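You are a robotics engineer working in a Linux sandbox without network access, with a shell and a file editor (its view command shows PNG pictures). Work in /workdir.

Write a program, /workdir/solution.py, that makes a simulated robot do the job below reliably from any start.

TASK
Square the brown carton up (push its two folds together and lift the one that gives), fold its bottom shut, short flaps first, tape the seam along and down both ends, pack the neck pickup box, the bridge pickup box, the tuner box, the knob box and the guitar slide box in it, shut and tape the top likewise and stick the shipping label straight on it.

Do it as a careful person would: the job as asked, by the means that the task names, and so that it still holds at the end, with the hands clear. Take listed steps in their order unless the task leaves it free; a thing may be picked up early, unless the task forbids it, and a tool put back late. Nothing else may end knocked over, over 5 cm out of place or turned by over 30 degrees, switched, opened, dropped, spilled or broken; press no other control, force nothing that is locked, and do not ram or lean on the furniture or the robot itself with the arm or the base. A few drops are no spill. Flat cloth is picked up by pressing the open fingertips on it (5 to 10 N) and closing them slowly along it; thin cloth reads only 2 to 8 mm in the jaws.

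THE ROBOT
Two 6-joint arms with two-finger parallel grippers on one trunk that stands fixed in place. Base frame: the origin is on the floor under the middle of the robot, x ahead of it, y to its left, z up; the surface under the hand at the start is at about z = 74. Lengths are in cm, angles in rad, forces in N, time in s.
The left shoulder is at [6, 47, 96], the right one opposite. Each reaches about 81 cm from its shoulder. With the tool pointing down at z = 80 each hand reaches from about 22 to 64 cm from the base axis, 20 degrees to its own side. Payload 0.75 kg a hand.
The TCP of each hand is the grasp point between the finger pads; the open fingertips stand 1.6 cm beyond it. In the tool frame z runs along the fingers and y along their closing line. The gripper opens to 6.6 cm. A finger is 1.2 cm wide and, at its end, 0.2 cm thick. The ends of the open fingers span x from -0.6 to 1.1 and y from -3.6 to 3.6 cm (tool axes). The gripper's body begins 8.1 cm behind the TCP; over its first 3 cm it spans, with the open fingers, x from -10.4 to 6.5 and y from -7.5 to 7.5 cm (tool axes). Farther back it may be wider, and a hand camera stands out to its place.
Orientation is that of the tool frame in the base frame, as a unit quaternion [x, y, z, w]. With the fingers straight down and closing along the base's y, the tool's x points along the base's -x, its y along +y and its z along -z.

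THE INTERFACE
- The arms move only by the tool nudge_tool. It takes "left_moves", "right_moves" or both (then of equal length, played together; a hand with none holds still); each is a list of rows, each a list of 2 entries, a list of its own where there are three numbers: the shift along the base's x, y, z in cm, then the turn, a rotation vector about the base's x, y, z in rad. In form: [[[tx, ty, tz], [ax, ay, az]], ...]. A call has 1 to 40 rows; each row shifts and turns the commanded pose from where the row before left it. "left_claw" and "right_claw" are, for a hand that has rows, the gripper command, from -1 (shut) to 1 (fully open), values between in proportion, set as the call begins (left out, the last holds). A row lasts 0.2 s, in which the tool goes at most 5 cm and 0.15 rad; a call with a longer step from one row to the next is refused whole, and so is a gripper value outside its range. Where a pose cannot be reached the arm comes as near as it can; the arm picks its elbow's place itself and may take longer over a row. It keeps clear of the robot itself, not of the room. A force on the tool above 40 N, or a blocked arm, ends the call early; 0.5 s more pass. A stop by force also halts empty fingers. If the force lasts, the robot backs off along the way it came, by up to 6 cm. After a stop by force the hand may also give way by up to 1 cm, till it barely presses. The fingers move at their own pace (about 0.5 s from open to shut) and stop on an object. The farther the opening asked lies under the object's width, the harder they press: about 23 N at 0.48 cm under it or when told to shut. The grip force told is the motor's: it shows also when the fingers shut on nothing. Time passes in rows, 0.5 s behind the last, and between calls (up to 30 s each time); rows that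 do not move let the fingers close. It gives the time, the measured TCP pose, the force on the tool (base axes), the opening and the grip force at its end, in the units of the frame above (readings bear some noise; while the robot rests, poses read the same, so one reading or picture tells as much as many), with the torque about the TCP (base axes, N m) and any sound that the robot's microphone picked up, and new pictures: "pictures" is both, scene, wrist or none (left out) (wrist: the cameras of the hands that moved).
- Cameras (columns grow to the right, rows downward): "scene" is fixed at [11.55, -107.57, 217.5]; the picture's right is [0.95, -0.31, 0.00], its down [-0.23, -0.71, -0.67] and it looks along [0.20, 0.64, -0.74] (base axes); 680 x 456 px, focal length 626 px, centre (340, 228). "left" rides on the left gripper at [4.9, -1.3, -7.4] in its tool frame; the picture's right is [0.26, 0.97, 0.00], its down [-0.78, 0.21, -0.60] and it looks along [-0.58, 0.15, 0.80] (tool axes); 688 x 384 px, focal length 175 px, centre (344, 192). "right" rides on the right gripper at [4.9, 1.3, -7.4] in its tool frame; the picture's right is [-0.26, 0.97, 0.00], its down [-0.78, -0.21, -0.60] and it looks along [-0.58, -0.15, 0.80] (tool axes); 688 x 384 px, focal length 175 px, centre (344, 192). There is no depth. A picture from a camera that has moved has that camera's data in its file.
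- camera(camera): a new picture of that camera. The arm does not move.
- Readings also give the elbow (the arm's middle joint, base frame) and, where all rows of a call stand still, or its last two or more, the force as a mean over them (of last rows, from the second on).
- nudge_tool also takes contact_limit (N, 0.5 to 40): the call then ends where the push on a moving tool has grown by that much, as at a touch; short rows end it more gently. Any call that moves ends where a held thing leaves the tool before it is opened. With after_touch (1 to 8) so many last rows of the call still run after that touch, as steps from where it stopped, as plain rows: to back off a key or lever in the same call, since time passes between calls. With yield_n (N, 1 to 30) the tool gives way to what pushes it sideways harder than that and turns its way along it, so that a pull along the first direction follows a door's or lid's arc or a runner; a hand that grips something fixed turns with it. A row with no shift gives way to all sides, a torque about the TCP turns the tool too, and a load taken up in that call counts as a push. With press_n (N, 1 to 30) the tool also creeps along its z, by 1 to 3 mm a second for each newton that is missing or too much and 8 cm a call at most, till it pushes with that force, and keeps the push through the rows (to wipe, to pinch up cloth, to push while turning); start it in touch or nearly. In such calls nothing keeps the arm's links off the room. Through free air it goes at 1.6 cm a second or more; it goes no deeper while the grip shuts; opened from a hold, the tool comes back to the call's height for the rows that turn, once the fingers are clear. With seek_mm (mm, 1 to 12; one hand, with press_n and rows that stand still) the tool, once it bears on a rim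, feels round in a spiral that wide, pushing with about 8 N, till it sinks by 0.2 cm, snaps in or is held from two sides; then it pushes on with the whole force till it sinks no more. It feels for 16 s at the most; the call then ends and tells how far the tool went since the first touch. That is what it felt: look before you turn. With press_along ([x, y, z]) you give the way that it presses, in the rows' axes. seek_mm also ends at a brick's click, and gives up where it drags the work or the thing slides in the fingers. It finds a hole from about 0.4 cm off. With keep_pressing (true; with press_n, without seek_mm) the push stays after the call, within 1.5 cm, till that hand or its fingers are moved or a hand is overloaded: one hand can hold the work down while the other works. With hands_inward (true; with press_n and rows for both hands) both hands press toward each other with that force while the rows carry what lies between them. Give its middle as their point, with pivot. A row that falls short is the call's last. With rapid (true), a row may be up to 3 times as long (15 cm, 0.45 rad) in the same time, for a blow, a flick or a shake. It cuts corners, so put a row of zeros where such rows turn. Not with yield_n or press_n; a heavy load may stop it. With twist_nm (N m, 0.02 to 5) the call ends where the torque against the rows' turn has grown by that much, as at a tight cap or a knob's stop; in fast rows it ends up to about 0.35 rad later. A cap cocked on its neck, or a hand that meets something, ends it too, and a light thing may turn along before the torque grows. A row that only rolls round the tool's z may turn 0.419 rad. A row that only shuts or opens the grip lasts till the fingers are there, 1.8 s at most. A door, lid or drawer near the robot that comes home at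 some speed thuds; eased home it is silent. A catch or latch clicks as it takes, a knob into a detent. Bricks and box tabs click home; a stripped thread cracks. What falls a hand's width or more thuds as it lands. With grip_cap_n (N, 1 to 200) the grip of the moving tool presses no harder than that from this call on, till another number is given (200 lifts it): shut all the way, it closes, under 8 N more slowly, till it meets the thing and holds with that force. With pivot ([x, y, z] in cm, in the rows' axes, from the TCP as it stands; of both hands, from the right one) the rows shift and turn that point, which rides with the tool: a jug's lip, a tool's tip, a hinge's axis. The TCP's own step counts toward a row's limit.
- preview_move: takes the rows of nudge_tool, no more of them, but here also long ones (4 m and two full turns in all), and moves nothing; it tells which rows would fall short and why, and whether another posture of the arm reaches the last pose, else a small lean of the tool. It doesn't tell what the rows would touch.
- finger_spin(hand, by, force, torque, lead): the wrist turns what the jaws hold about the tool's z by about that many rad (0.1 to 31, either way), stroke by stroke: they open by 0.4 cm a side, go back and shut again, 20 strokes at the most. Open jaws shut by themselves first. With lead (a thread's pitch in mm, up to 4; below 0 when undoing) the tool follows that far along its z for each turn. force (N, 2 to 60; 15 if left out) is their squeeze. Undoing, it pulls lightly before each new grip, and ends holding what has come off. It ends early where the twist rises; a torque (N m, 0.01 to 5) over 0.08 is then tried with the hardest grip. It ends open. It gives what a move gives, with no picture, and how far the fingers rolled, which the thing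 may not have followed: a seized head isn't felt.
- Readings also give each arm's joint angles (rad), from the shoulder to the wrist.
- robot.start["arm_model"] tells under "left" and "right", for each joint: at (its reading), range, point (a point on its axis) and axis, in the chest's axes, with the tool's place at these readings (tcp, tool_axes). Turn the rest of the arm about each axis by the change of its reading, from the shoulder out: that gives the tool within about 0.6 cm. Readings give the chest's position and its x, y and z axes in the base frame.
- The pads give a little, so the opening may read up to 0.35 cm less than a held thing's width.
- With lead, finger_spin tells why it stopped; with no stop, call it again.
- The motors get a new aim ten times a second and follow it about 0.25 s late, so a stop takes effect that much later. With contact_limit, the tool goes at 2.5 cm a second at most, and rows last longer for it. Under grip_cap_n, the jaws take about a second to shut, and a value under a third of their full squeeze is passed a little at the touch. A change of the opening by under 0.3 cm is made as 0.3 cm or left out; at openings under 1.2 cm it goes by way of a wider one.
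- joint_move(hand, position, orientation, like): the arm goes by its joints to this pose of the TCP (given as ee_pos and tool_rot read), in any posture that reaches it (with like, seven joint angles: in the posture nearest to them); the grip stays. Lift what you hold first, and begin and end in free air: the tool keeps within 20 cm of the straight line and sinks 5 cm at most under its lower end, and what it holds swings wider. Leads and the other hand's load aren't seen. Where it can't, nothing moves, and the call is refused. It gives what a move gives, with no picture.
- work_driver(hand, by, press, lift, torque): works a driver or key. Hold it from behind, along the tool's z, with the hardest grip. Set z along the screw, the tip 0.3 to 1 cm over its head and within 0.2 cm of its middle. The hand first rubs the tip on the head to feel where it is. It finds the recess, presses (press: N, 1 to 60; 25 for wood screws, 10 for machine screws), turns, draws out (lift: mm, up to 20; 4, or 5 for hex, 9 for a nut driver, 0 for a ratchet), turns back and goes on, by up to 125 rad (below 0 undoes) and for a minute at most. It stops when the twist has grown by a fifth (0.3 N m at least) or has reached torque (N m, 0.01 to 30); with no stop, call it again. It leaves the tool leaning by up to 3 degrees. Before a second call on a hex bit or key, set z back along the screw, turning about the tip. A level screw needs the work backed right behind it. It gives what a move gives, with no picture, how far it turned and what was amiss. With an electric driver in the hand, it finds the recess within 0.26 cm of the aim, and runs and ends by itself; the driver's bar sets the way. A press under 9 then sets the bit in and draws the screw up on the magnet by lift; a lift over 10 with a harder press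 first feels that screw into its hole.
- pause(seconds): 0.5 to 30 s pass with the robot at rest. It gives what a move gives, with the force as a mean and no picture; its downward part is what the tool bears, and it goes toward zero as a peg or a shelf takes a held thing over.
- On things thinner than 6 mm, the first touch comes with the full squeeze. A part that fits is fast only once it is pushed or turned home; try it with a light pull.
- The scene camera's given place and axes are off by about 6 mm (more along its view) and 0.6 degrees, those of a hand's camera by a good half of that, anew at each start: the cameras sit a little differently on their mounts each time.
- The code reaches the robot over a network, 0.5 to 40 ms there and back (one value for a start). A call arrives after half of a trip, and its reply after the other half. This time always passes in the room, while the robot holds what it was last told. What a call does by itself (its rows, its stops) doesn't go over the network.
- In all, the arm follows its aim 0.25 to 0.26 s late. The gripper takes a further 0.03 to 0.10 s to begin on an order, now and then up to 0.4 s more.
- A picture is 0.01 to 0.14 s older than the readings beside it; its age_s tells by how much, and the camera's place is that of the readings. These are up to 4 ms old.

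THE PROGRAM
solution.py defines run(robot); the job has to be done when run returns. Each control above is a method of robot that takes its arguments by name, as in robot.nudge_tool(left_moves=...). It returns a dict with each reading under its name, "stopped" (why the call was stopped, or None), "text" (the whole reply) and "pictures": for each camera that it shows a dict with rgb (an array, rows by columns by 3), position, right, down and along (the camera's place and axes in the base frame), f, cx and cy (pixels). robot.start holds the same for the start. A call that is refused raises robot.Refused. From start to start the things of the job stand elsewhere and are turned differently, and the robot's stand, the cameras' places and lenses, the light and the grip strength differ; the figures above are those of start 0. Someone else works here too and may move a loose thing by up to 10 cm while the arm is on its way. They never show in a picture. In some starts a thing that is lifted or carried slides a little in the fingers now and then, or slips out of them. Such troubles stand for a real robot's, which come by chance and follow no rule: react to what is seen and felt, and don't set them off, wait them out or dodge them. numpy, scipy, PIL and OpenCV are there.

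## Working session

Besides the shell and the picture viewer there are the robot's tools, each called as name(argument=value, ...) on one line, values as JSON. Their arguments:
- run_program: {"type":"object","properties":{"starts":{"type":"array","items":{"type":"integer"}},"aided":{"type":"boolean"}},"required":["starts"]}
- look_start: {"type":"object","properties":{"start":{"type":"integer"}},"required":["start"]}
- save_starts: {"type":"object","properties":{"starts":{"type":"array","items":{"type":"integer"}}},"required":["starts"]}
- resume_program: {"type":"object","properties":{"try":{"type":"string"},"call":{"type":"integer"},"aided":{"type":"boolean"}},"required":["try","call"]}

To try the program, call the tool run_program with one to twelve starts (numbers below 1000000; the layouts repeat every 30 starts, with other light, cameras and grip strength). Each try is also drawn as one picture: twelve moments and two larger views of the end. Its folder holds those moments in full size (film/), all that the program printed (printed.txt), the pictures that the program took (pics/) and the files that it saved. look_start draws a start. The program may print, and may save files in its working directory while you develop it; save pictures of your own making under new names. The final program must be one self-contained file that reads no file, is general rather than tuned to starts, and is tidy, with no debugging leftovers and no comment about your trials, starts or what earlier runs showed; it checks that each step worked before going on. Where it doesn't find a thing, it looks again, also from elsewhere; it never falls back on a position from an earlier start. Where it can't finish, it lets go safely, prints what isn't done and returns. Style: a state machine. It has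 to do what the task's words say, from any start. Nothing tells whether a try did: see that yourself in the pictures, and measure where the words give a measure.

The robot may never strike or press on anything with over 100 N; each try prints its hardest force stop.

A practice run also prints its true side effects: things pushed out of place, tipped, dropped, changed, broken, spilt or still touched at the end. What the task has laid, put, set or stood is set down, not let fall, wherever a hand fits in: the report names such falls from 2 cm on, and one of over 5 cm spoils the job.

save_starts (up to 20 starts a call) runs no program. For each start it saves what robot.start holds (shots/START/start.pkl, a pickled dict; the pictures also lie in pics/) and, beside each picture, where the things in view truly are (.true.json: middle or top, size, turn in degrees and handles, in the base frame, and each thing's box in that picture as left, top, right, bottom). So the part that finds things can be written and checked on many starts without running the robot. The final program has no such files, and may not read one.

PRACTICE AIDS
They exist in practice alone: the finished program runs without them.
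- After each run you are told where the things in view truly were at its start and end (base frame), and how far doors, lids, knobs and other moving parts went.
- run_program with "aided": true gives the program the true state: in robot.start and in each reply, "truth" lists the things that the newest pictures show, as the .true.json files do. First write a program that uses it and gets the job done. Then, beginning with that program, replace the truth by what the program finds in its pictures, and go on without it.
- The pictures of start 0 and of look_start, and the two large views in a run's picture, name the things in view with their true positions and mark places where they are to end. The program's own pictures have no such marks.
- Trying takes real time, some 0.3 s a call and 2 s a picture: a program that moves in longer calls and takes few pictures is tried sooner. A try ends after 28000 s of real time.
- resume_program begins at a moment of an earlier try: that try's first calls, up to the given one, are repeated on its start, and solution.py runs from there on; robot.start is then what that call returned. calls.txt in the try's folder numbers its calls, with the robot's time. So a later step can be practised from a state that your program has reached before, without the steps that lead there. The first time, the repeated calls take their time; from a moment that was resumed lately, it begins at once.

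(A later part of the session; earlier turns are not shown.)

resume_program(try="120_start110", call=193, aided=true)

```text
start 110: the program ran to its end; ended at 338 s after 38 calls; force stops 0; side effects: none; picture: runs/124_start110/film.png
truly, at the start (base frame, cm): neck pickup box middle [61.3, 25.1, 75.8], turned 71.0 degrees; brown carton inside top [39.3, 19.0, 82.3], turned -90.0 degrees; bridge pickup box middle [41.0, 36.4, 75.8], turned -109.0 degrees; tuner box middle [43.0, 59.7, 75.7], turned 71.0 degrees; knob box middle [35.0, 47.9, 75.3], turned 54.0 degrees; shipping label middle [54.3, 43.0, 81.5], turned -90.0 degrees; brown carton back bottom flap middle [34.7, 3.0, 75.1], turned to 0.0 degrees (shut 90.0, open 0.0); brown carton back wall middle [43.8, 3.0, 75.1], turned to 178.0 degrees (shut 90.0, open 0.0); brown carton front bottom flap middle [34.7, 19.0, 74.2], turned to 0.0 degrees (shut 90.0, open 0.0); brown carton left bottom flap middle [35.1, 22.0, 74.8], turned to 0.0 degrees (shut 90.0, open 0.0); brown carton back top flap middle [52.9, 3.0, 75.1], turned to 0.0 degrees (shut 90.0, open 0.0); brown carton left wall middle [43.8, 22.0, 74.8], turned to 2.0 degrees (shut 90.0, open 0.0); red tape gun middle [46.2, -19.3, 76.9], turned 5.0 degrees; brown carton front top flap middle [52.9, 19.0, 74.2], turned to 0.0 degrees (shut 90.0, open 0.0); brown carton left top flap middle [52.5, 22.0, 74.8], turned to 0.0 degrees (shut 90.0, open 0.0); label feeder middle [56.9, 43.0, 77.7], turned -90.0 degrees
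truly, at the end (base frame, cm): brown carton middle [34.1, -22.4, 87.1], turned -54.0 degrees; neck pickup box middle [61.3, 25.1, 75.8], turned 71.0 degrees; brown carton inside top [40.8, -17.6, 91.6], turned -54.0 degrees; bridge pickup box middle [41.0, 36.4, 75.8], turned -108.0 degrees; tuner box middle [43.0, 59.7, 75.7], turned 71.0 degrees; knob box middle [35.0, 47.9, 75.3], turned 54.0 degrees; shipping label middle [54.3, 43.0, 81.5], turned -90.0 degrees; brown carton left bottom flap middle [36.6, -11.8, 92.0], turned to 87.4 degrees (shut 90.0, open 0.0); brown carton front bottom flap middle [36.7, -20.5, 94.7], turned to 52.3 degrees (shut 90.0, open 0.0); brown carton back bottom flap middle [44.8, -14.7, 94.7], turned to 52.3 degrees (shut 90.0, open 0.0); brown carton left wall middle [34.2, -8.5, 87.1], turned to 89.8 degrees (shut 90.0, open 0.0); brown carton right bottom flap middle [45.0, -23.3, 92.0], turned to 87.4 degrees (shut 90.0, open 0.0); brown carton back wall middle [47.4, -12.8, 87.1], turned to 90.2 degrees (shut 90.0, open 0.0); brown carton right wall middle [47.3, -26.6, 87.1], turned to 89.8 degrees (shut 90.0, open 0.0); brown carton left top flap middle [34.2, -8.5, 78.4], turned to 0.0 degrees (shut 90.0, open 0.0); brown carton front top flap middle [34.2, -22.3, 78.0], turned to 0.2 degrees (shut 90.0, open 0.0)
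truly, parts that move: brown carton back bottom flap turns from 90 (shut) to 0 (open) degrees: 0 at the start, 0 to 90.3 on the way, 52.3 at the end; brown carton back wall turns from 90 (shut) to 0 (open) degrees: 178 at the start, 90 to 178 on the way, 90.2 at the end; brown carton front bottom flap turns from 90 (shut) to 0 (open) degrees: 0 at the start, 0 to 90.3 on the way, 52.3 at the end; brown carton left bottom flap turns from 90 (shut) to 0 (open) degrees: 0 at the start, 0 to 90 on the way, 87.4 at the end; brown carton back top flap turns from 90 (shut) to 0 (open) degrees: 0 at the start, 0 to 0.5 on the way, 0.5 at the end; brown carton left wall turns from 90 (shut) to 0 (open) degrees: 2 at the start, 2 to 90 on the way, 89.8 at the end; brown carton front top flap turns from 90 (shut) to 0 (open) degrees: 0 at the start, 0 to 0.2 on the way, 0.2 at the end; brown carton left top flap turns from 90 (shut) to 0 (open) degrees: 0 at the start, 0 to 0 on the way, 0 at the end
tape_bottom: the carton is not to be seen
END tape_bottom {'tape_bottom': 2}
```

```bash
cd /workdir && grep "^see\|tape cover\|!!!" runs/124_start110/log.txt | cut -c1-170 | head -8;  grep "tape cover\|!!!" runs/124_start110/log.txt
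```

```text
see find_carton:1476 #15 p11 lrs q0.56/190 m21 z2 box [ 40.8 -17.3  35.5] w91 [90 90 92 92] d[0.1 0.3] -0.6 | true t0 w90 [? 87 52 ?] z0.0
see find_carton:1476 #15 p11 lrs q0.60/251 m30 z5 box [ 41.  -17.6  35.5] w91 [89 89 52 52] d[0.3 0. ] -0.5 | true t0 w90 [? 87 52 ?] z-0.0
see hold_shut:1684 #19 p13 sl REJECT q0.16/356 m-20 z1 box [ 41.  -17.7  35.4] w91 [89 89 49 53] d[ 0.3 -0.1] -0.5 | true t0 w90 [87 87 52 52] z0.0
see hold_shut:1684 #19 p13 sl REJECT q0.18/244 m-12 z2 box [32.8 -6.  35.7] w90 [89 89 58 54] d[-7.9 11.5] -0.2 | true t0 w90 [87 87 52 52] z0.0
see hold_shut:1684 #19 p13 sl REJECT q0.20/217 m-9 z1 box [ 41.  -17.6  35.5] w91 [90 89 94 94] d[ 0.2 -0. ] -0.4 | true t0 w90 [87 87 52 52] z0.0
!!! tape_bottom: the carton is not to be seen
see find_carton:1476 #31 p19 lrs q0.59/254 m30 z2 box [ 41.1 -17.8  35.6] w90 [89 89 52 53] d[ 0.4 -0.2] -0.5 | true t0 w90 [? 87 52 ?] z0.0
see find_carton:1476 #31 p19 lrs q0.60/248 m31 z2 box [ 41.1 -17.8  35.5] w90 [89 89 52 53] d[ 0.4 -0.2] -0.6 | true t0 w90 [? 87 52 ?] z0.0
!!! tape_bottom: the carton is not to be seen
!!! giving up: the carton is not to be seen
```

```bash
cd /workdir && ls && cat b.sh && wc -l new/*.py && cat h_r.py
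```

```text
__pycache__
b.sh
before_tidy.py
c.py
cat2.py
e114.py
e115.py
e117.py
e118.py
ed.py
f.sh
fin.py
flipq.py
geo.py
h_draw.py
h_r.py
hook_grasp.py
idx.py
kin.py
l.sh
last.sh
lay.pkl
lean.py
lean2.py
lean3.py
lean4.py
log.txt
mk.sh
mock.py
mont.py
moved.py
new
new_111
new_112
new_113
new_114
new_117
new_120
old
pics
pk.py
pv.py
q.py
replay.py
rl.py
runs
shots
show.py
solution.py
solution_120.py
src
st1.py
start0
synth.py
t.sh
t_a.py
t_b.py
t_c.py
t_cov.py
t_d.py
t_e.py
t_f.py
t_fold.py
t_fold2.py
t_fp.py
t_g.py
t_h.py
t_reach.py
t_same.py
t_scan.py
t_scan2.py
t_wall.py
tab.py
top.py
unused.py
util.py
v.sh
vt.py
#!/bin/bash
# b.sh final | b.sh [STOP_STATE [GIVEUP [RUN START CALL]]]
cd /workdir; cat new/{core,see,things,eyes,handle,square,shut,tape,pack,job}.py > solution.py
if [ "$1" != final ]; then
echo "STOP='${1:-done}'; GIVEUP=${2:-4}" >> solution.py
if [ -n "$3" ]; then python3 - >> solution.py <<E
import pickle,zlib,base64
D=pickle.load(open('runs/$3_start$4/data.pkl','rb')); S=D['states'][$5]
print('RESUME=%r'%base64.b64encode(zlib.compress(pickle.dumps((S,D['lessons'][:S['lessons']])))))
E
fi
cat new/dev.py >> solution.py; [ -n "$X" ] && cat $X >> solution.py
fi
python3 -m py_compile solution.py
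   444 new/core.py
   126 new/dev.py
   162 new/eyes.py
   143 new/handle.py
   201 new/job.py
   109 new/pack.py
   375 new/see.py
   228 new/shut.py
   138 new/square.py
   128 new/tape.py
   172 new/things.py
  2226 total
def SETUP(b):
    b.state='tape_bottom'; b.carton=Carton(STATION+UP*ON_SKIRT,(90,90,90,90),(0,0,0,0)); b.gun.pose=PARK; b.gun.tumbled=True; b.left.wall=68
    b.gun_home=level_pose(46,-19,5,2.9)
    for t,f in zip([b.label]+b.items,[(54.3,43,-90),(61.3,25.1,71),(41,36.4,-109),(43,59.7,71),(35,47.9,54),(44,-37.3,-134)]): t.pose=level_pose(*f,t.height)
    b.look()
    inner=Body.nudge
    def nudge(b,**k):
        hs=[h for h in HANDS if h+'_moves' in k]; n=len(k[hs[0]+'_moves'])
        if b.split and n>4:
            for i in range(0,n,3): inner(b,**{a:(v[i:i+3] if a.endswith('_moves') else v) for a,v in k.items()})
        else: inner(b,**k)
    Body.nudge=nudge; b.split=SPLIT
    b.let_go(Slipped('test')); b.split=False; b.failures['tape_bottom']=1
    b.look()
SPLIT=True
```

```bash
cd /workdir && cat new/job.py && diff -r new_120 new | head -150
```

```text
# ---------------------------------------------------------------- the state machine

class Job(Packing):
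    """Each state does one step, checks it and gives the next state; a step that fails is let go of and tried again."""
    STATES = ('survey', 'park_gun', 'clear_bench', 'bring_to_bench', 'square_up', 'stand_carton', 'fold_bottom', 'tape_bottom',
              'turn_over', 'open_top', 'pack_boxes', 'fold_top', 'tape_top', 'put_label', 'return_gun', 'done')
    TRIES = 6

    def __init__(self, robot):
        super().__init__(robot)
        self.state, self.failures = self.STATES[0], Counter()

    def work(self):
        while self.state != 'done':
            try:
                self.state = getattr(self, self.state)() or self.STATES[self.STATES.index(self.state) + 1]
            except (Failed, self.robot.Refused, np.linalg.LinAlgError, cv2.error) as why:
                print('%s: %s' % (self.state, why))
                self.failures[self.state] += 1
                self.let_go(why)
                if self.failures[self.state] == self.TRIES:
                    print('Not done:', ', '.join(self.STATES[self.STATES.index(self.state):-1]))
                    return

    def let_go(self, why):
        """Sets down what is held, and takes the hands up and away."""
        for arm in self.arm.values():
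            arm.reset()
        if isinstance(why, Slipped):
            self.load = None
        by_hand = [partial(step, h) for step in (self.leave_carton, self.rest) for h in HANDS]
        for step in [self.unload, self.unload, self.lower, self.withdraw] + by_hand:
            with suppress(Failed, self.robot.Refused):
                step()

    def unload(self):
        if self.load:
            self.load[1]()

    def lower(self):
        """Lets a load that could not be put in its place down on what is under it."""
        (hand, _), self.load, height = self.load or (None, None), None, np.inf
        while hand and self.arm[hand].pose.p[2] < height - 1:
            height = self.arm[hand].pose.p[2]
            self.press(hand, 5, rows=25)

    def withdraw(self):
        self.grip(**{h: min(6.6, arm.width + 1.5) for h, arm in self.arm.items() if not (self.nipped and arm is self.left)})
        self.move(**{h: back_off(arm.goal, 4) if arm.goal.R[2, 2] > -.77 else arm.raised(arm.goal, arm.goal.p[2] + 4)
                     for h, arm in self.arm.items()}, step=1)

    def leave_carton(self, hand):
        """Backs a hand off along its fingers until they are clear of the flaps, however these stand."""
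        if self.carton:
            ways = [back_off(self.arm[hand].goal, by) for by in range(16)]
            flaps = [(self.carton.frame, np.add((WIDE, LONG, DEEP), 2 * FLAP))]
            self.move(**{hand: next((pose for pose in ways if clearance([pose(TIP)], flaps) > 2), ways[-1])}, step=1.5)

    def survey(self):
        self.travel(95, **VANTAGES[0], left_claw=1, right_claw=1)
        views = self.look('right')
        self.rest('right')
        views += self.look('scene', 'left')
        for thing in [self.flat, self.gun, self.label] + self.items:
            if not self.pick_out(thing, views):
                self.find(thing, *HANDS)
        self.see_wall()

    def park_gun(self):
        self.move_gun(PARK)

    def clear_bench(self):
        for item in self.items * 2:
            inner, hands = {'left': 19, 'right': 32}[item.hand], self.fold_points(self.fold_place())
            if (item.corners(item.pose)[:, 1] * SIDE[item.hand]).min() < inner or clearance(hands, item.boxes()) < .6:
                self.move_aside(item, inner + 5, hands)

    def bring_to_bench(self):
        if self.failures['bring_to_bench']:
            for thing in [self.flat] + self.items:
                self.find(thing, *HANDS)
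            self.rest()
            self.clear_bench()
        shift, turn = self.find(self.flat, *HANDS).gap(BENCH)
        if shift > 2 or turn > .09:
            if clearance(self.fold_points(self.fold_place()), self.label.boxes()) < .3:
                self.push_flat()
            self.carry_flat()
        shift, turn = self.flat.pose.gap(BENCH)
        if shift > 2.5 or turn > .11:
            raise Failed('the flat carton did not come to the bench')

    def square_up(self):
        if self.failures['square_up']:
            if self.see_tube(3, 25, 50, 75, 90) > 80:
                return
            if self.flat.angle < 10 and self.flat.pose.gap(BENCH)[0] > 3:
                return 'bring_to_bench'
        self.pin_flat((.56, .66, .46)[self.failures['square_up'] % 3])
        if not self.lift_fold():
            raise Failed('the fold did not give')

    def stand_carton(self):
        if not self.carton:
            self.stand_up()
        self.find_carton()

    def fold_bottom(self):
        self.fold_flaps(107, 3.6)

    def fold_flaps(self, deepest, low):
        again = self.failures[self.state]
        if again:
            self.see_flaps()
            if self.displaced(MIDDLE, 4.5):
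                self.shift(MIDDLE)
                self.rest()
                self.see_flaps()
        loose = self.carton.upper[:2].min() < 72
        if loose:
            if again and self.carton.upper[2:].max() > -5:
                self.splay_longs(35)
            if self.carton.upper[2:].min() < -25:
                self.gather()
            self.fold_shorts(deepest)
            self.pinch_near(low)
        self.fold_far(pinching=loose)
        self.fold_near()
        if self.carton.upper[:2].min() < 72 or self.carton.upper[2:].min() < 30:
            raise Failed('the flaps are not folded in')

    def displaced(self, spot, by):
        """Whether the carton stands more than so many cm, or the like in its turn, off a spot."""
        shift, turn = self.carton.frame.gap(spot + UP * (self.carton.frame.p[2] - TABLE))
        return max(shift, 20 * turn) > by

    def tape_bottom(self):
        self.find_carton(survey=self.failures[self.state] > 0)
        if not self.taped:
            if self.displaced(STATION, 3.5):
                self.shift(STATION)
            self.tape_seam()
        self.taped = False
        if min(self.tape_cover()) < .8:
            raise Failed('the tape does not cover the seam and both ends')

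    def turn_over(self):
        if self.failures['turn_over']:
            self.to_ends()
            self.see_stance()
        if self.carton.on_skirt:
            self.flip(MIDDLE + (-1, 0, 0))

    def open_top(self):
        self.splay_shorts()
        self.splay_longs(100)
        if self.carton.upper.max() > -15:
            raise Failed('the flaps do not stay open')
        self.rest()

    def pack_boxes(self):
        for item in self.items:
            if item.pose:
                other = HANDS[item.hand == 'left']
                if self.arm[other].goal.gap(REST[other])[0] > 5:
                    self.rest(other)
                self.pack(item)
                self.failures[self.state] = 0
        self.rest('right')

    def fold_top(self):
        self.fold_flaps(103, 3.9)

    def tape_top(self):
        self.tape_bottom()

    def put_label(self):
        if not self.nipped and not (self.failures['put_label'] and self.see_label() is not None):
            clear = level_pose(42, np.clip(self.gun_home.p[1] + 25, -2, 12), 20)
            self.find_carton()
            if self.displaced(clear, 3.5):
                self.shift(clear)
            self.rest('right')
            self.peel_label()
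        if self.nipped:
            self.stick_label()
        label = self.see_label()
        if label is None:
            raise Failed('the label is not on the carton')
        if abs(label[2]) > 8:
            print('Not done well: the label lies %.0f degrees askew' % abs(label[2]))
        self.rest()

    def return_gun(self):
        self.move_gun(self.gun_home)


def run(robot):
    Job(robot).work()
diff -r new_120/core.py new/core.py
3a4
> from functools import partial
diff -r new_120/eyes.py new/eyes.py
124c124,125
<         if fit and (survey or fit.quality < .5):
---
>             fit = fit or Fit(carton.shape, guess, carton.spread(.5, 5), views, self.errors, .3)
>         if survey or fit.quality < .5:
diff -r new_120/handle.py new/handle.py
98c98
<             self.move(**{hand: [back_off(arm.goal, 2), back_off(hold, 6)]})
---
>             hover(origin)
diff -r new_120/job.py new/job.py
33c33,34
<         for step in [self.unload, self.unload, self.lower, self.withdraw] + [lambda h=h: self.rest(h) for h in HANDS]:
---
>         by_hand = [partial(step, h) for step in (self.leave_carton, self.rest) for h in HANDS]
>         for step in [self.unload, self.unload, self.lower, self.withdraw] + by_hand:
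52a54,60
>     def leave_carton(self, hand):
>         """Backs a hand off along its fingers until they are clear of the flaps, however these stand."""
>         if self.carton:
>             ways = [back_off(self.arm[hand].goal, by) for by in range(16)]
>             flaps = [(self.carton.frame, np.add((WIDE, LONG, DEEP), 2 * FLAP))]
>             self.move(**{hand: next((pose for pose in ways if clearance([pose(TIP)], flaps) > 2), ways[-1])}, step=1.5)
> 
132c140
<         self.find_carton()
---
>         self.find_carton(survey=self.failures[self.state] > 0)
```

```bash
cd /workdir && cat new/eyes.py new/dev.py
```

```text
STAND = Pose((0, 0, 41.5)), (32, 130, 83)
REST = {'left': place((36, 36, 102), tool(-25, 10)), 'right': place((26, -64, 95), tool(-40, 20))}
VANTAGES = [{'left': REST['left'], 'right': place((38, -24, 102), tool(25, 10))},
            {'left': place((42, 32, 100), tool(25, 0)), 'right': place((36, -44, 100), tool(25, 0))},
            {'left': place((48, 32, 100), tool(-45, 20)), 'right': place((48, -38, 100), tool(25, 20))},
            {'left': place((42, 38, 100), tool(-45, 0)), 'right': place((48, -26, 100), tool(45, 0))}]


class Eyes(Body):
    """The robot with its cameras, and what it has seen."""

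    def __init__(self, robot):
        super().__init__(robot)
        self.errors, self.tints, self.views = Errors(self.arm), {}, []
        self.flat, self.gun, self.label, self.items, self.carton = Tube(), Gun(), the_label(), the_items(), None

    def look(self, *cameras, loaded=()):
        """New views, with the arms left out of them. A `loaded` hand bears on something, which bends its arm."""
        views = []
        for camera in cameras or CAMERAS:
            view = View(self.robot.camera(camera=camera)['pictures'][camera], camera, self.arm)
            view.site, view.unrest = self.errors.site(view), 3.5 if camera in loaded else 1
            view.error = self.errors.predict([view])[0]
            for arm in self.arm.values():
                for piece in arm.pieces() if arm is not view.arm else ():
                    view.hide(piece)
            if camera not in self.tints:
                self.tints[camera] = view.table_tint()
            view.balance(self.tints[camera])
            views.append(view)
        return views

    def best_fit(self, shape, guesses, spread, views, bar=.3):
        """The best of the fits from several guesses, or None where none of them is borne out."""
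        fits = [Fit(shape, guess, spread, views, self.errors, bar) for guess in guesses]
        return max((fit for fit in fits if fit.merit > 3 and fit.quality > bar + .06), key=lambda fit: fit.merit, default=None)

    def learn(self, fit):
        """Corrects the arms and cameras by a clear sighting."""
        if fit.quality > .48:
            self.errors.learn(fit.views, *fit.lesson())
        for view in fit.views:
            view.error = self.errors.predict([view])[0]

    def pick_out(self, thing, views):
        """Finds a thing anywhere in the views, or more faintly where it was last; gives its pose, or None."""
        for view in views if self.carton else ():
            view.hide(self.carton.corners())
        last = [figures_of(thing.pose)] if thing.pose else []
        fit = self.best_fit(thing.shape, thing.guesses(likely_places(views, *thing.search) + last), thing.leeway(), views)
        fit = fit or self.best_fit(thing.shape, thing.guesses(last), thing.leeway(), views, bar=.22)
        if fit:
            self.learn(fit)
            thing.adopt(fit.figures)
            return thing.pose

    def spot(self, thing, *cameras):
        """Where a thing is now, seen from where the hands are."""
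        if not self.pick_out(thing, self.look(*cameras)):
            raise Failed('the %s is not to be seen' % thing.name)
        return thing.pose

    def rest(self, *hands, at=REST):
        """Takes hands up and out of the way."""
        hands = hands or HANDS
        for h in hands:
            if self.arm[h].aim[4] < 0:
                self.swing(h, REST[h], 1)
        self.travel(95, **{h: at[h] for h in hands})

    def find(self, thing, *hands):
        """Looks for a thing from where the hands are, then from other places with the free `hands`."""
        for vantage in [None] + VANTAGES:
            if vantage:
                self.rest(*hands, at=vantage)
            if self.pick_out(thing, self.look('scene', *hands)):
                return thing.pose
        raise Failed('the %s is not to be found' % thing.name)

    def close_on(self, thing, hover, *hands):
        """Has the hands `hover` at a thing, and again if it turns out to have moved; gives its pose."""
        for _ in range(4):
            expected = thing.pose
            hover(expected)
            if not self.pick_out(thing, self.look('scene', *hands)):
                self.find(thing, *hands)
            elif np.linalg.norm(thing.pose.p - expected.p) < 1.5 and abs(wrap(thing.pose.yaw - expected.yaw, 180)) < 10:
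                return thing.pose
        raise Failed('the %s keeps moving' % thing.name)

    def see_tube(self, *angles, loaded=()):
        """The angle of the lying carton's walls, looked for near the given ones."""
        guesses, views = [np.r_[figures_of(self.flat.pose), a] for a in angles], self.look(loaded=loaded)
        fit = self.best_fit(tube_faces, guesses, (1, 1, 3, 9), views) or self.best_fit(tube_faces, guesses, (4, 4, 12, 12), views)
        if not fit:
            raise Failed('the carton is not lying as it should')
        self.learn(fit)
        self.flat.adopt(fit.figures)
        self.flat.angle = max(2., fit.figures[3])
        return self.flat.angle

    def see_wall(self):
        """Finds the wall on the left, where the table's white ends."""
        ys, score = np.arange(52, 90, .25), 0
        for view in self.look('scene', 'left'):
            shade = view.shades(np.stack(np.broadcast_arrays(np.arange(30., 76), ys[:, None], TABLE), -1))
            drop = shade[:-6] - shade[6:]
            score += np.nan_to_num(np.clip(3 * drop[..., 1] - 2 * drop[..., 2], -.1, .15) * (shade[:-6].mean(-1) > -.6)).mean(1)
        self.left.wall = ys[score.argmax() + 3] + 1

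    def see_carton(self, *cameras, flaps=None, loaded=(), survey=False):
        """The frame of the upright carton, whose upper `flaps` are about as given. A `survey` tries all their angles."""
        carton, views = self.carton, self.look(*cameras, loaded=loaded)
        if flaps is not None:
            carton.upper = vec(*flaps)
        guess, spread = carton.figures(), carton.spread(1.3, 9)
        fit = self.best_fit(carton.shape, [guess], spread, views)
        if not fit or fit.quality < .5:
            places = likely_places(views, CARD, ringed(WIDE, LONG), carton.frame.p[2] + 3, BOTH_HALVES, np.arange(-60, 61, 15), 2)
            places += [guess[:3] + (0, 0, turn) for turn in (-20, -10, 0, 10, 20)]
            fit = self.best_fit(carton.shape, [np.r_[p, guess[3:]] for p in places], carton.spread(2, 14), views)
            fit = fit or Fit(carton.shape, guess, carton.spread(.5, 5), views, self.errors, .3)
        if survey or fit.quality < .5:
            fit = self.best_fit(carton.shape, [self.scan_flaps(fit)], carton.spread(.5, 5), views)
        if not fit:
            raise Failed('the carton is not to be seen')
        self.learn(fit)
        carton.adopt(fit.figures)
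        self.views = views
        return carton.frame

    def see_stance(self):
        """Finds the carton with one end shut, and whether that end is up or down."""
        views = self.look()
        places = likely_places(views, CARD, ringed(WIDE, LONG), TABLE + 15, BOTH_HALVES, np.arange(-60, 61, 15), 2)
        stances = [Carton(level_pose(*at, height), [upper] * 4, [90 - upper] * 4)
                   for at in places + [figures_of(self.carton.frame)] for height, upper in ((ON_SKIRT, 90), (ON_BOTTOM, 0))]
        fit = self.best_fit(Carton.shape, [stance.figures() for stance in stances], stances[0].spread(2, 3), views)
        if not fit:
            raise Failed('the carton is not to be seen standing')
        on_skirt = fit.figures[5] > 45
        self.carton = stances[not on_skirt]
        self.carton.adopt(fit.figures)

    def scan_flaps(self, fit):
        """The figures of a fit, with each upper flap at the angle that the views bear out best."""
        fit.apply()
        figures = fit.figures.copy()
        for k in (7, 8, 5, 6):
            def merit(angle):
                evidence, count = support(Carton.shape(np.r_[figures[:k], angle, figures[k + 1:]]), fit.views, 3)
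                return evidence - .32 * count - 7 * (angle != figures[k])
            figures[k] = max([figures[k], *range(-60, 96, 7)], key=merit)
        return figures

    def obstacles(self, *others):
        """The boxes that hold the robot's stand, the wall and everything on the table but the `others`."""
        boxes = [box for thing in [self.flat, self.gun, self.label] + self.items if thing not in others for box in thing.boxes()]
        boxes += [STAND, (Pose((50, self.left.wall + 10, TABLE)), (200, 20, 200))]
        return boxes + ([(self.carton.frame, (29, 33, 22))] if self.carton else [])

# ======== dev harness: logs only
import builtins,pickle,traceback,time,base64,zlib,sys
DEVLINE=sys._getframe().f_lineno
MOCK=globals().get('MOCK',False); STOP=globals().get('STOP','done'); RESUME=globals().get('RESUME')
np.set_printoptions(precision=1,suppress=True,linewidth=200,legacy='1.25')
_LOG=open('log.txt','w'); _TR=open('trace.txt','w'); REC=[]; LESSONS=[]; STATES={}; TRUTH={}; FRESH={}
def log(*a): builtins.print(*a,file=_LOG); _LOG.flush(); trace(*a)
def trace(*a): builtins.print(*a,file=_TR); _TR.flush()
def print(*a): builtins.print(*a); log('!!!',*a)
def caller(n=2):
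    fs=[f for f in traceback.extract_stack() if 'solution' in f.filename and f.lineno<DEVLINE and f.name not in SKIP]
    return '>'.join(f'{f.name}:{f.lineno}' for f in fs[-n:])
SKIP={'work','run','nudge','move','reach','travel','swing','sweep','grip','press','rub','feel','clamp','look','<lambda>','best_fit','learn','pick_out','spot','see_carton','see_tube','<listcomp>'}
PARTS={'front bottom flap':((0,-5.05,-8.15),(-1,0,0)),'front top flap':((0,5.05,-8.15),(1,0,0)),'back bottom flap':((0,-5.05,8.15),(1,0,0)),'back top flap':((0,5.05,8.15),(-1,0,0)),
 'right bottom flap':((11.15,-4.7,0),(0,0,-1)),'right top flap':((11.15,4.7,0),(0,0,1)),'left bottom flap':((-11.15,-4.7,0),(0,0,1)),'left top flap':((-11.15,4.7,0),(0,0,-1)),
 'right wall':((11.15,0,0),(0,-1,0)),'left wall':((-11.15,0,0),(0,-1,0)),'back wall':((0,0,8.15),(0,-1,0))}
def true_box(T):
    wl=[T['brown carton '+n]['now'] if n!='back wall' else 180-T['brown carton '+n]['now'] for n in ('right wall','left wall','back wall') if 'brown carton '+n in T]
    if not wl: return None
    th=wl[0]; s,c=np.sin(np.radians(th)),np.cos(np.radians(th)); M=np.array([[1,0,c],[0,1,0],[0,0,s]]); A=[];B=[];a=[];bb=[]
    for n,(p,ax) in PARTS.items():
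        t=T.get('brown carton '+n)
        if t: A.append(M@p+(0,0,.15*c*(1 if n.split()[0] in('left','back') else -1)));B.append(t['centre' if 'wall' in n else 'pivot']);a.append(M@ax);bb.append(t['axis'])
    if len(A)<3: return None
    A,B,a,bb=(np.array(x,float) for x in (A,B,a,bb))
    R=Rotation.align_vectors(np.vstack([B-B.mean(0),bb*8]),np.vstack([A-A.mean(0),a*8]))[0].as_matrix(); K=Pose(B.mean(0)-R@A.mean(0),R)
    v=R[:,1]; end='top' if v[2]>0 else 'bottom'; names=('left','right','back','front') if end=='top' else ('left','right','front','back')
    fl=' '.join('%.0f'%T[k]['now'] if (k:='brown carton %s %s flap'%(n,end)) in T else '?' for n in names)
    tilt=np.degrees(np.arccos(min(1,np.abs(R[2]).max())))
    return K,th,'%s y%.1f t%.0f w%.0f [%s]'%(K.p,wrap(heading(R[:,0])+90,180),tilt,th,fl)
class Spy:
    def __init__(s,robot): s.r=robot; s.start=robot.start; s.Refused=robot.Refused; s.n=0; s.pic=2; s.job=None; s.note(robot.start)
    def note(s,o):
        for t in o.get('truth') or []: TRUTH[t['name']]=FRESH[t['name']]=t
    def __getattr__(s,name):
        def call(**k):
            s.n+=1
            if name!='camera': FRESH.clear()
            o=getattr(s.r,name)(**k); s.note(o)
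            if not MOCK: REC.append((name,{a:b for a,b in o.items() if a not in('pictures','arm_model')},{c:{a:b for a,b in p.items() if a!='rgb'} for c,p in (o.get('pictures') or {}).items()} if name=='camera' else None,caller()))
            if name=='camera': s.pic+=1; return o
            extra=[l for l in o.get('text','').split('\n') if l and not l.startswith(('left_','right_','time_s','chest','left joints','right joints','truth','stopped','picture','stops so'))]
            if o.get('stopped'): log('STOP',s.n,caller(),o['stopped'][:110])
            if extra: log('  TXT',s.n,caller(1),str(extra)[:200])
            b=s.job
            if b:
                b.take(o); F=b.carton.frame if b.carton else Pose(); hs=[h for h in HANDS if h+'_moves' in k or k.get('hand')==h]; tb=true_box(FRESH)
                trace(s.n,'%.0f'%o['time_s'],caller(),'P%d'%k['press_n'] if 'press_n' in k else '',*['%s%s>%s F%s w%.1f'%(h[0],F.local(b.arm[h].pose(TIP)),b.arm[h].goal(TIP)-b.arm[h].pose(TIP),np.round(o[h+'_wrist_force']).astype(int),b.arm[h].width) for h in hs],tb[2] if tb else '')
            return o
        return call
_bf=Eyes.best_fit
def best_fit(b,shape,guesses,spread,views,bar=.3):
    t0=time.process_time(); fits=[Fit(shape,g,spread,views,b.errors,bar) for g in guesses]; own=getattr(shape,'__self__',None)
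    _F=globals()['Fit']; it=iter(fits); globals()['Fit']=lambda *a,**k:next(it)
    try: fit=_bf(b,shape,guesses,spread,views,bar)
    finally: globals()['Fit']=_F
    f=fit or max(fits,key=lambda f:f.merit,default=None); head='%s #%d p%d %s'%(caller(1),b.robot.n,b.robot.pic,''.join(v.camera[0] for v in views))
    if not f: log('see',head,'no guess'); return fit
    x=f.figures; tb=true_box(FRESH); head+=' %sq%.2f/%d m%.0f z%.0f'%('' if fit else 'REJECT ',f.quality,f.count,f.merit,f.z@f.z)
    if isinstance(own,Thing) and own is not b.flat:
        t=FRESH.get('red tape gun' if own is b.gun else own.name)
        log('see',head,own.name[:6],x[:3],*([x[3:]] if own.tumbled else []),'d%s %.0f t%.0f z%.1f'%(x[:2]-t['centre'][:2],wrap(x[2]-t['yaw'],180),t['tilt'],t['centre'][2]-TABLE-own.height) if t else '')
    elif len(x)==3:
        t=FRESH.get('shipping label'); F=b.carton.frame; log('see',head,'label',x,*([F.local(t['centre']),wrap(t['yaw']-F.yaw,180)] if t else []))
    elif len(x)==5: log('see',head,'lag',x,tb and tb[2])
    elif len(x)<5:
        P=tb and tb[0](-8.15*np.cos(np.radians(tb[1])),0,-8.15*np.sin(np.radians(tb[1])))
        log('see',head,'tube',x,'d%s %.1f true w%.0f z%.1f'%(x[:2]-P[:2],wrap(x[2]-heading(tb[0].R[:,0])),tb[1],P[2]-TABLE) if tb else '')
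    else:
        c=x[-13:]; log('see',head,*(['gun',x[:6]] if len(x)>13 else []),'box',c[:3],'w%.0f'%c[4],c[5:9].round().astype(int),*(['d%s %.1f'%(c[:2]-tb[0].p[:2],wrap(c[2]-heading(tb[0].R[:,0])-90,180)),'| true',tb[2][tb[2].index(' t')+1:],'z%.1f'%(tb[0].p[2]-c[3])] if tb else []))
    if globals().get('ONFIT'): ONFIT(b,f,head)
    return fit
Eyes.best_fit=best_fit
_learn=Errors.learn
class Site:
    def __init__(s,site,unrest): s.site,s.unrest=site,unrest
def learn(e,views,H,g): LESSONS.append(([(v.site,v.unrest) for v in views],H,g)); _learn(e,views,H,g)
Errors.learn=learn
def plain(x): return {k:((v.p,v.R) if isinstance(v,Pose) else v) for k,v in x.items()}
def snapshot(b):
    P=lambda p:p and (p.p,p.R)
    return dict(state=b.state,lessons=len(LESSONS),tints=dict(b.tints),poses=[P(t.pose) for t in [b.flat,b.gun,b.label]+b.items],home=P(b.gun_home),wall=b.left.wall,
      carton=b.carton and (P(b.carton.frame),b.carton.upper.copy(),b.carton.lower.copy()),arms={h:(a.aim,a.sent,a.side) for h,a in b.arm.items()},call=b.robot.n)
def restore(b,S,L):
    P=lambda p:p and Pose(*p)
    for sites,H,g in L: b.errors.learn([Site(*x) for x in sites],H,g)
    b.state,b.tints,b.gun_home=S['state'],S['tints'],P(S['home']); b.robot.n=S['call']; b.left.wall=S.get('wall',62); b.flat.angle=90. if S['state']=='stand_carton' else 2.
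    for t,p in zip([b.flat,b.gun,b.label]+b.items,S['poses']): t.pose=P(p)
    if S['carton']: b.carton=Carton(P(S['carton'][0]),*S['carton'][1:])
    for h,x in S['arms'].items(): b.arm[h].aim,b.arm[h].sent,b.arm[h].side=x
_tc=Job.tape_cover
def tape_cover(b):
    r=[1] if MOCK else _tc(b); log('tape cover',b.robot.n,np.array(r)*100); return r
Job.tape_cover=tape_cover
_sw=Job.see_wall
def see_wall(b): _sw(b); log('wall',b.left.wall)
Job.see_wall=see_wall
class Halt(BaseException): pass
def staged(name):
    inner=getattr(Job,name)
    def state(b):
        if b.state!=name: return inner(b)
        STATES[b.robot.n]=snapshot(b); log('=====',name,'call',b.robot.n,'t',b.reply['time_s'],'cpu %.0f'%time.process_time())
        if name==STOP: raise Halt
        try: return inner(b)
        except Failed as e:
            if not MOCK and not globals().get('REPLAY'):
                for c in CAMERAS: b.robot.camera(camera=c)
                tb=true_box(FRESH); log('   at failure p%d'%b.robot.pic,tb and tb[2],[f'{f.name}:{f.lineno}' for f in traceback.extract_tb(e.__traceback__)][1:])
            elif globals().get('REPLAY'):
                for c in CAMERAS: b.robot.camera(camera=c)
            if sum(b.failures.values())>=globals().get('GIVEUP',4): log('!!! giving up:',e); raise Halt
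            raise
    setattr(Job,name,state)
for _n in Job.STATES[:-1]: staged(_n)
def run(robot):
    spy=Spy(robot); b=Job(spy); spy.job=b
    if RESUME: restore(b,*pickle.loads(zlib.decompress(base64.b64decode(RESUME))))
    if globals().get('SETUP'): SETUP(b)
    try: b.work()
    except Halt: pass
    except Exception: log('CRASH',traceback.format_exc()); builtins.print('CRASH',traceback.format_exc()[-400:])
    finally:
        log('END',b.state,b.reply['time_s'],'cpu %.0f'%time.process_time(),dict(b.failures)); builtins.print('END',b.state,dict(b.failures))
        if not MOCK and not globals().get('REPLAY'): pickle.dump(dict(rec=REC,lessons=LESSONS,states=STATES,start={k:v for k,v in robot.start.items()},resume=RESUME),open('data.pkl','wb'))
```

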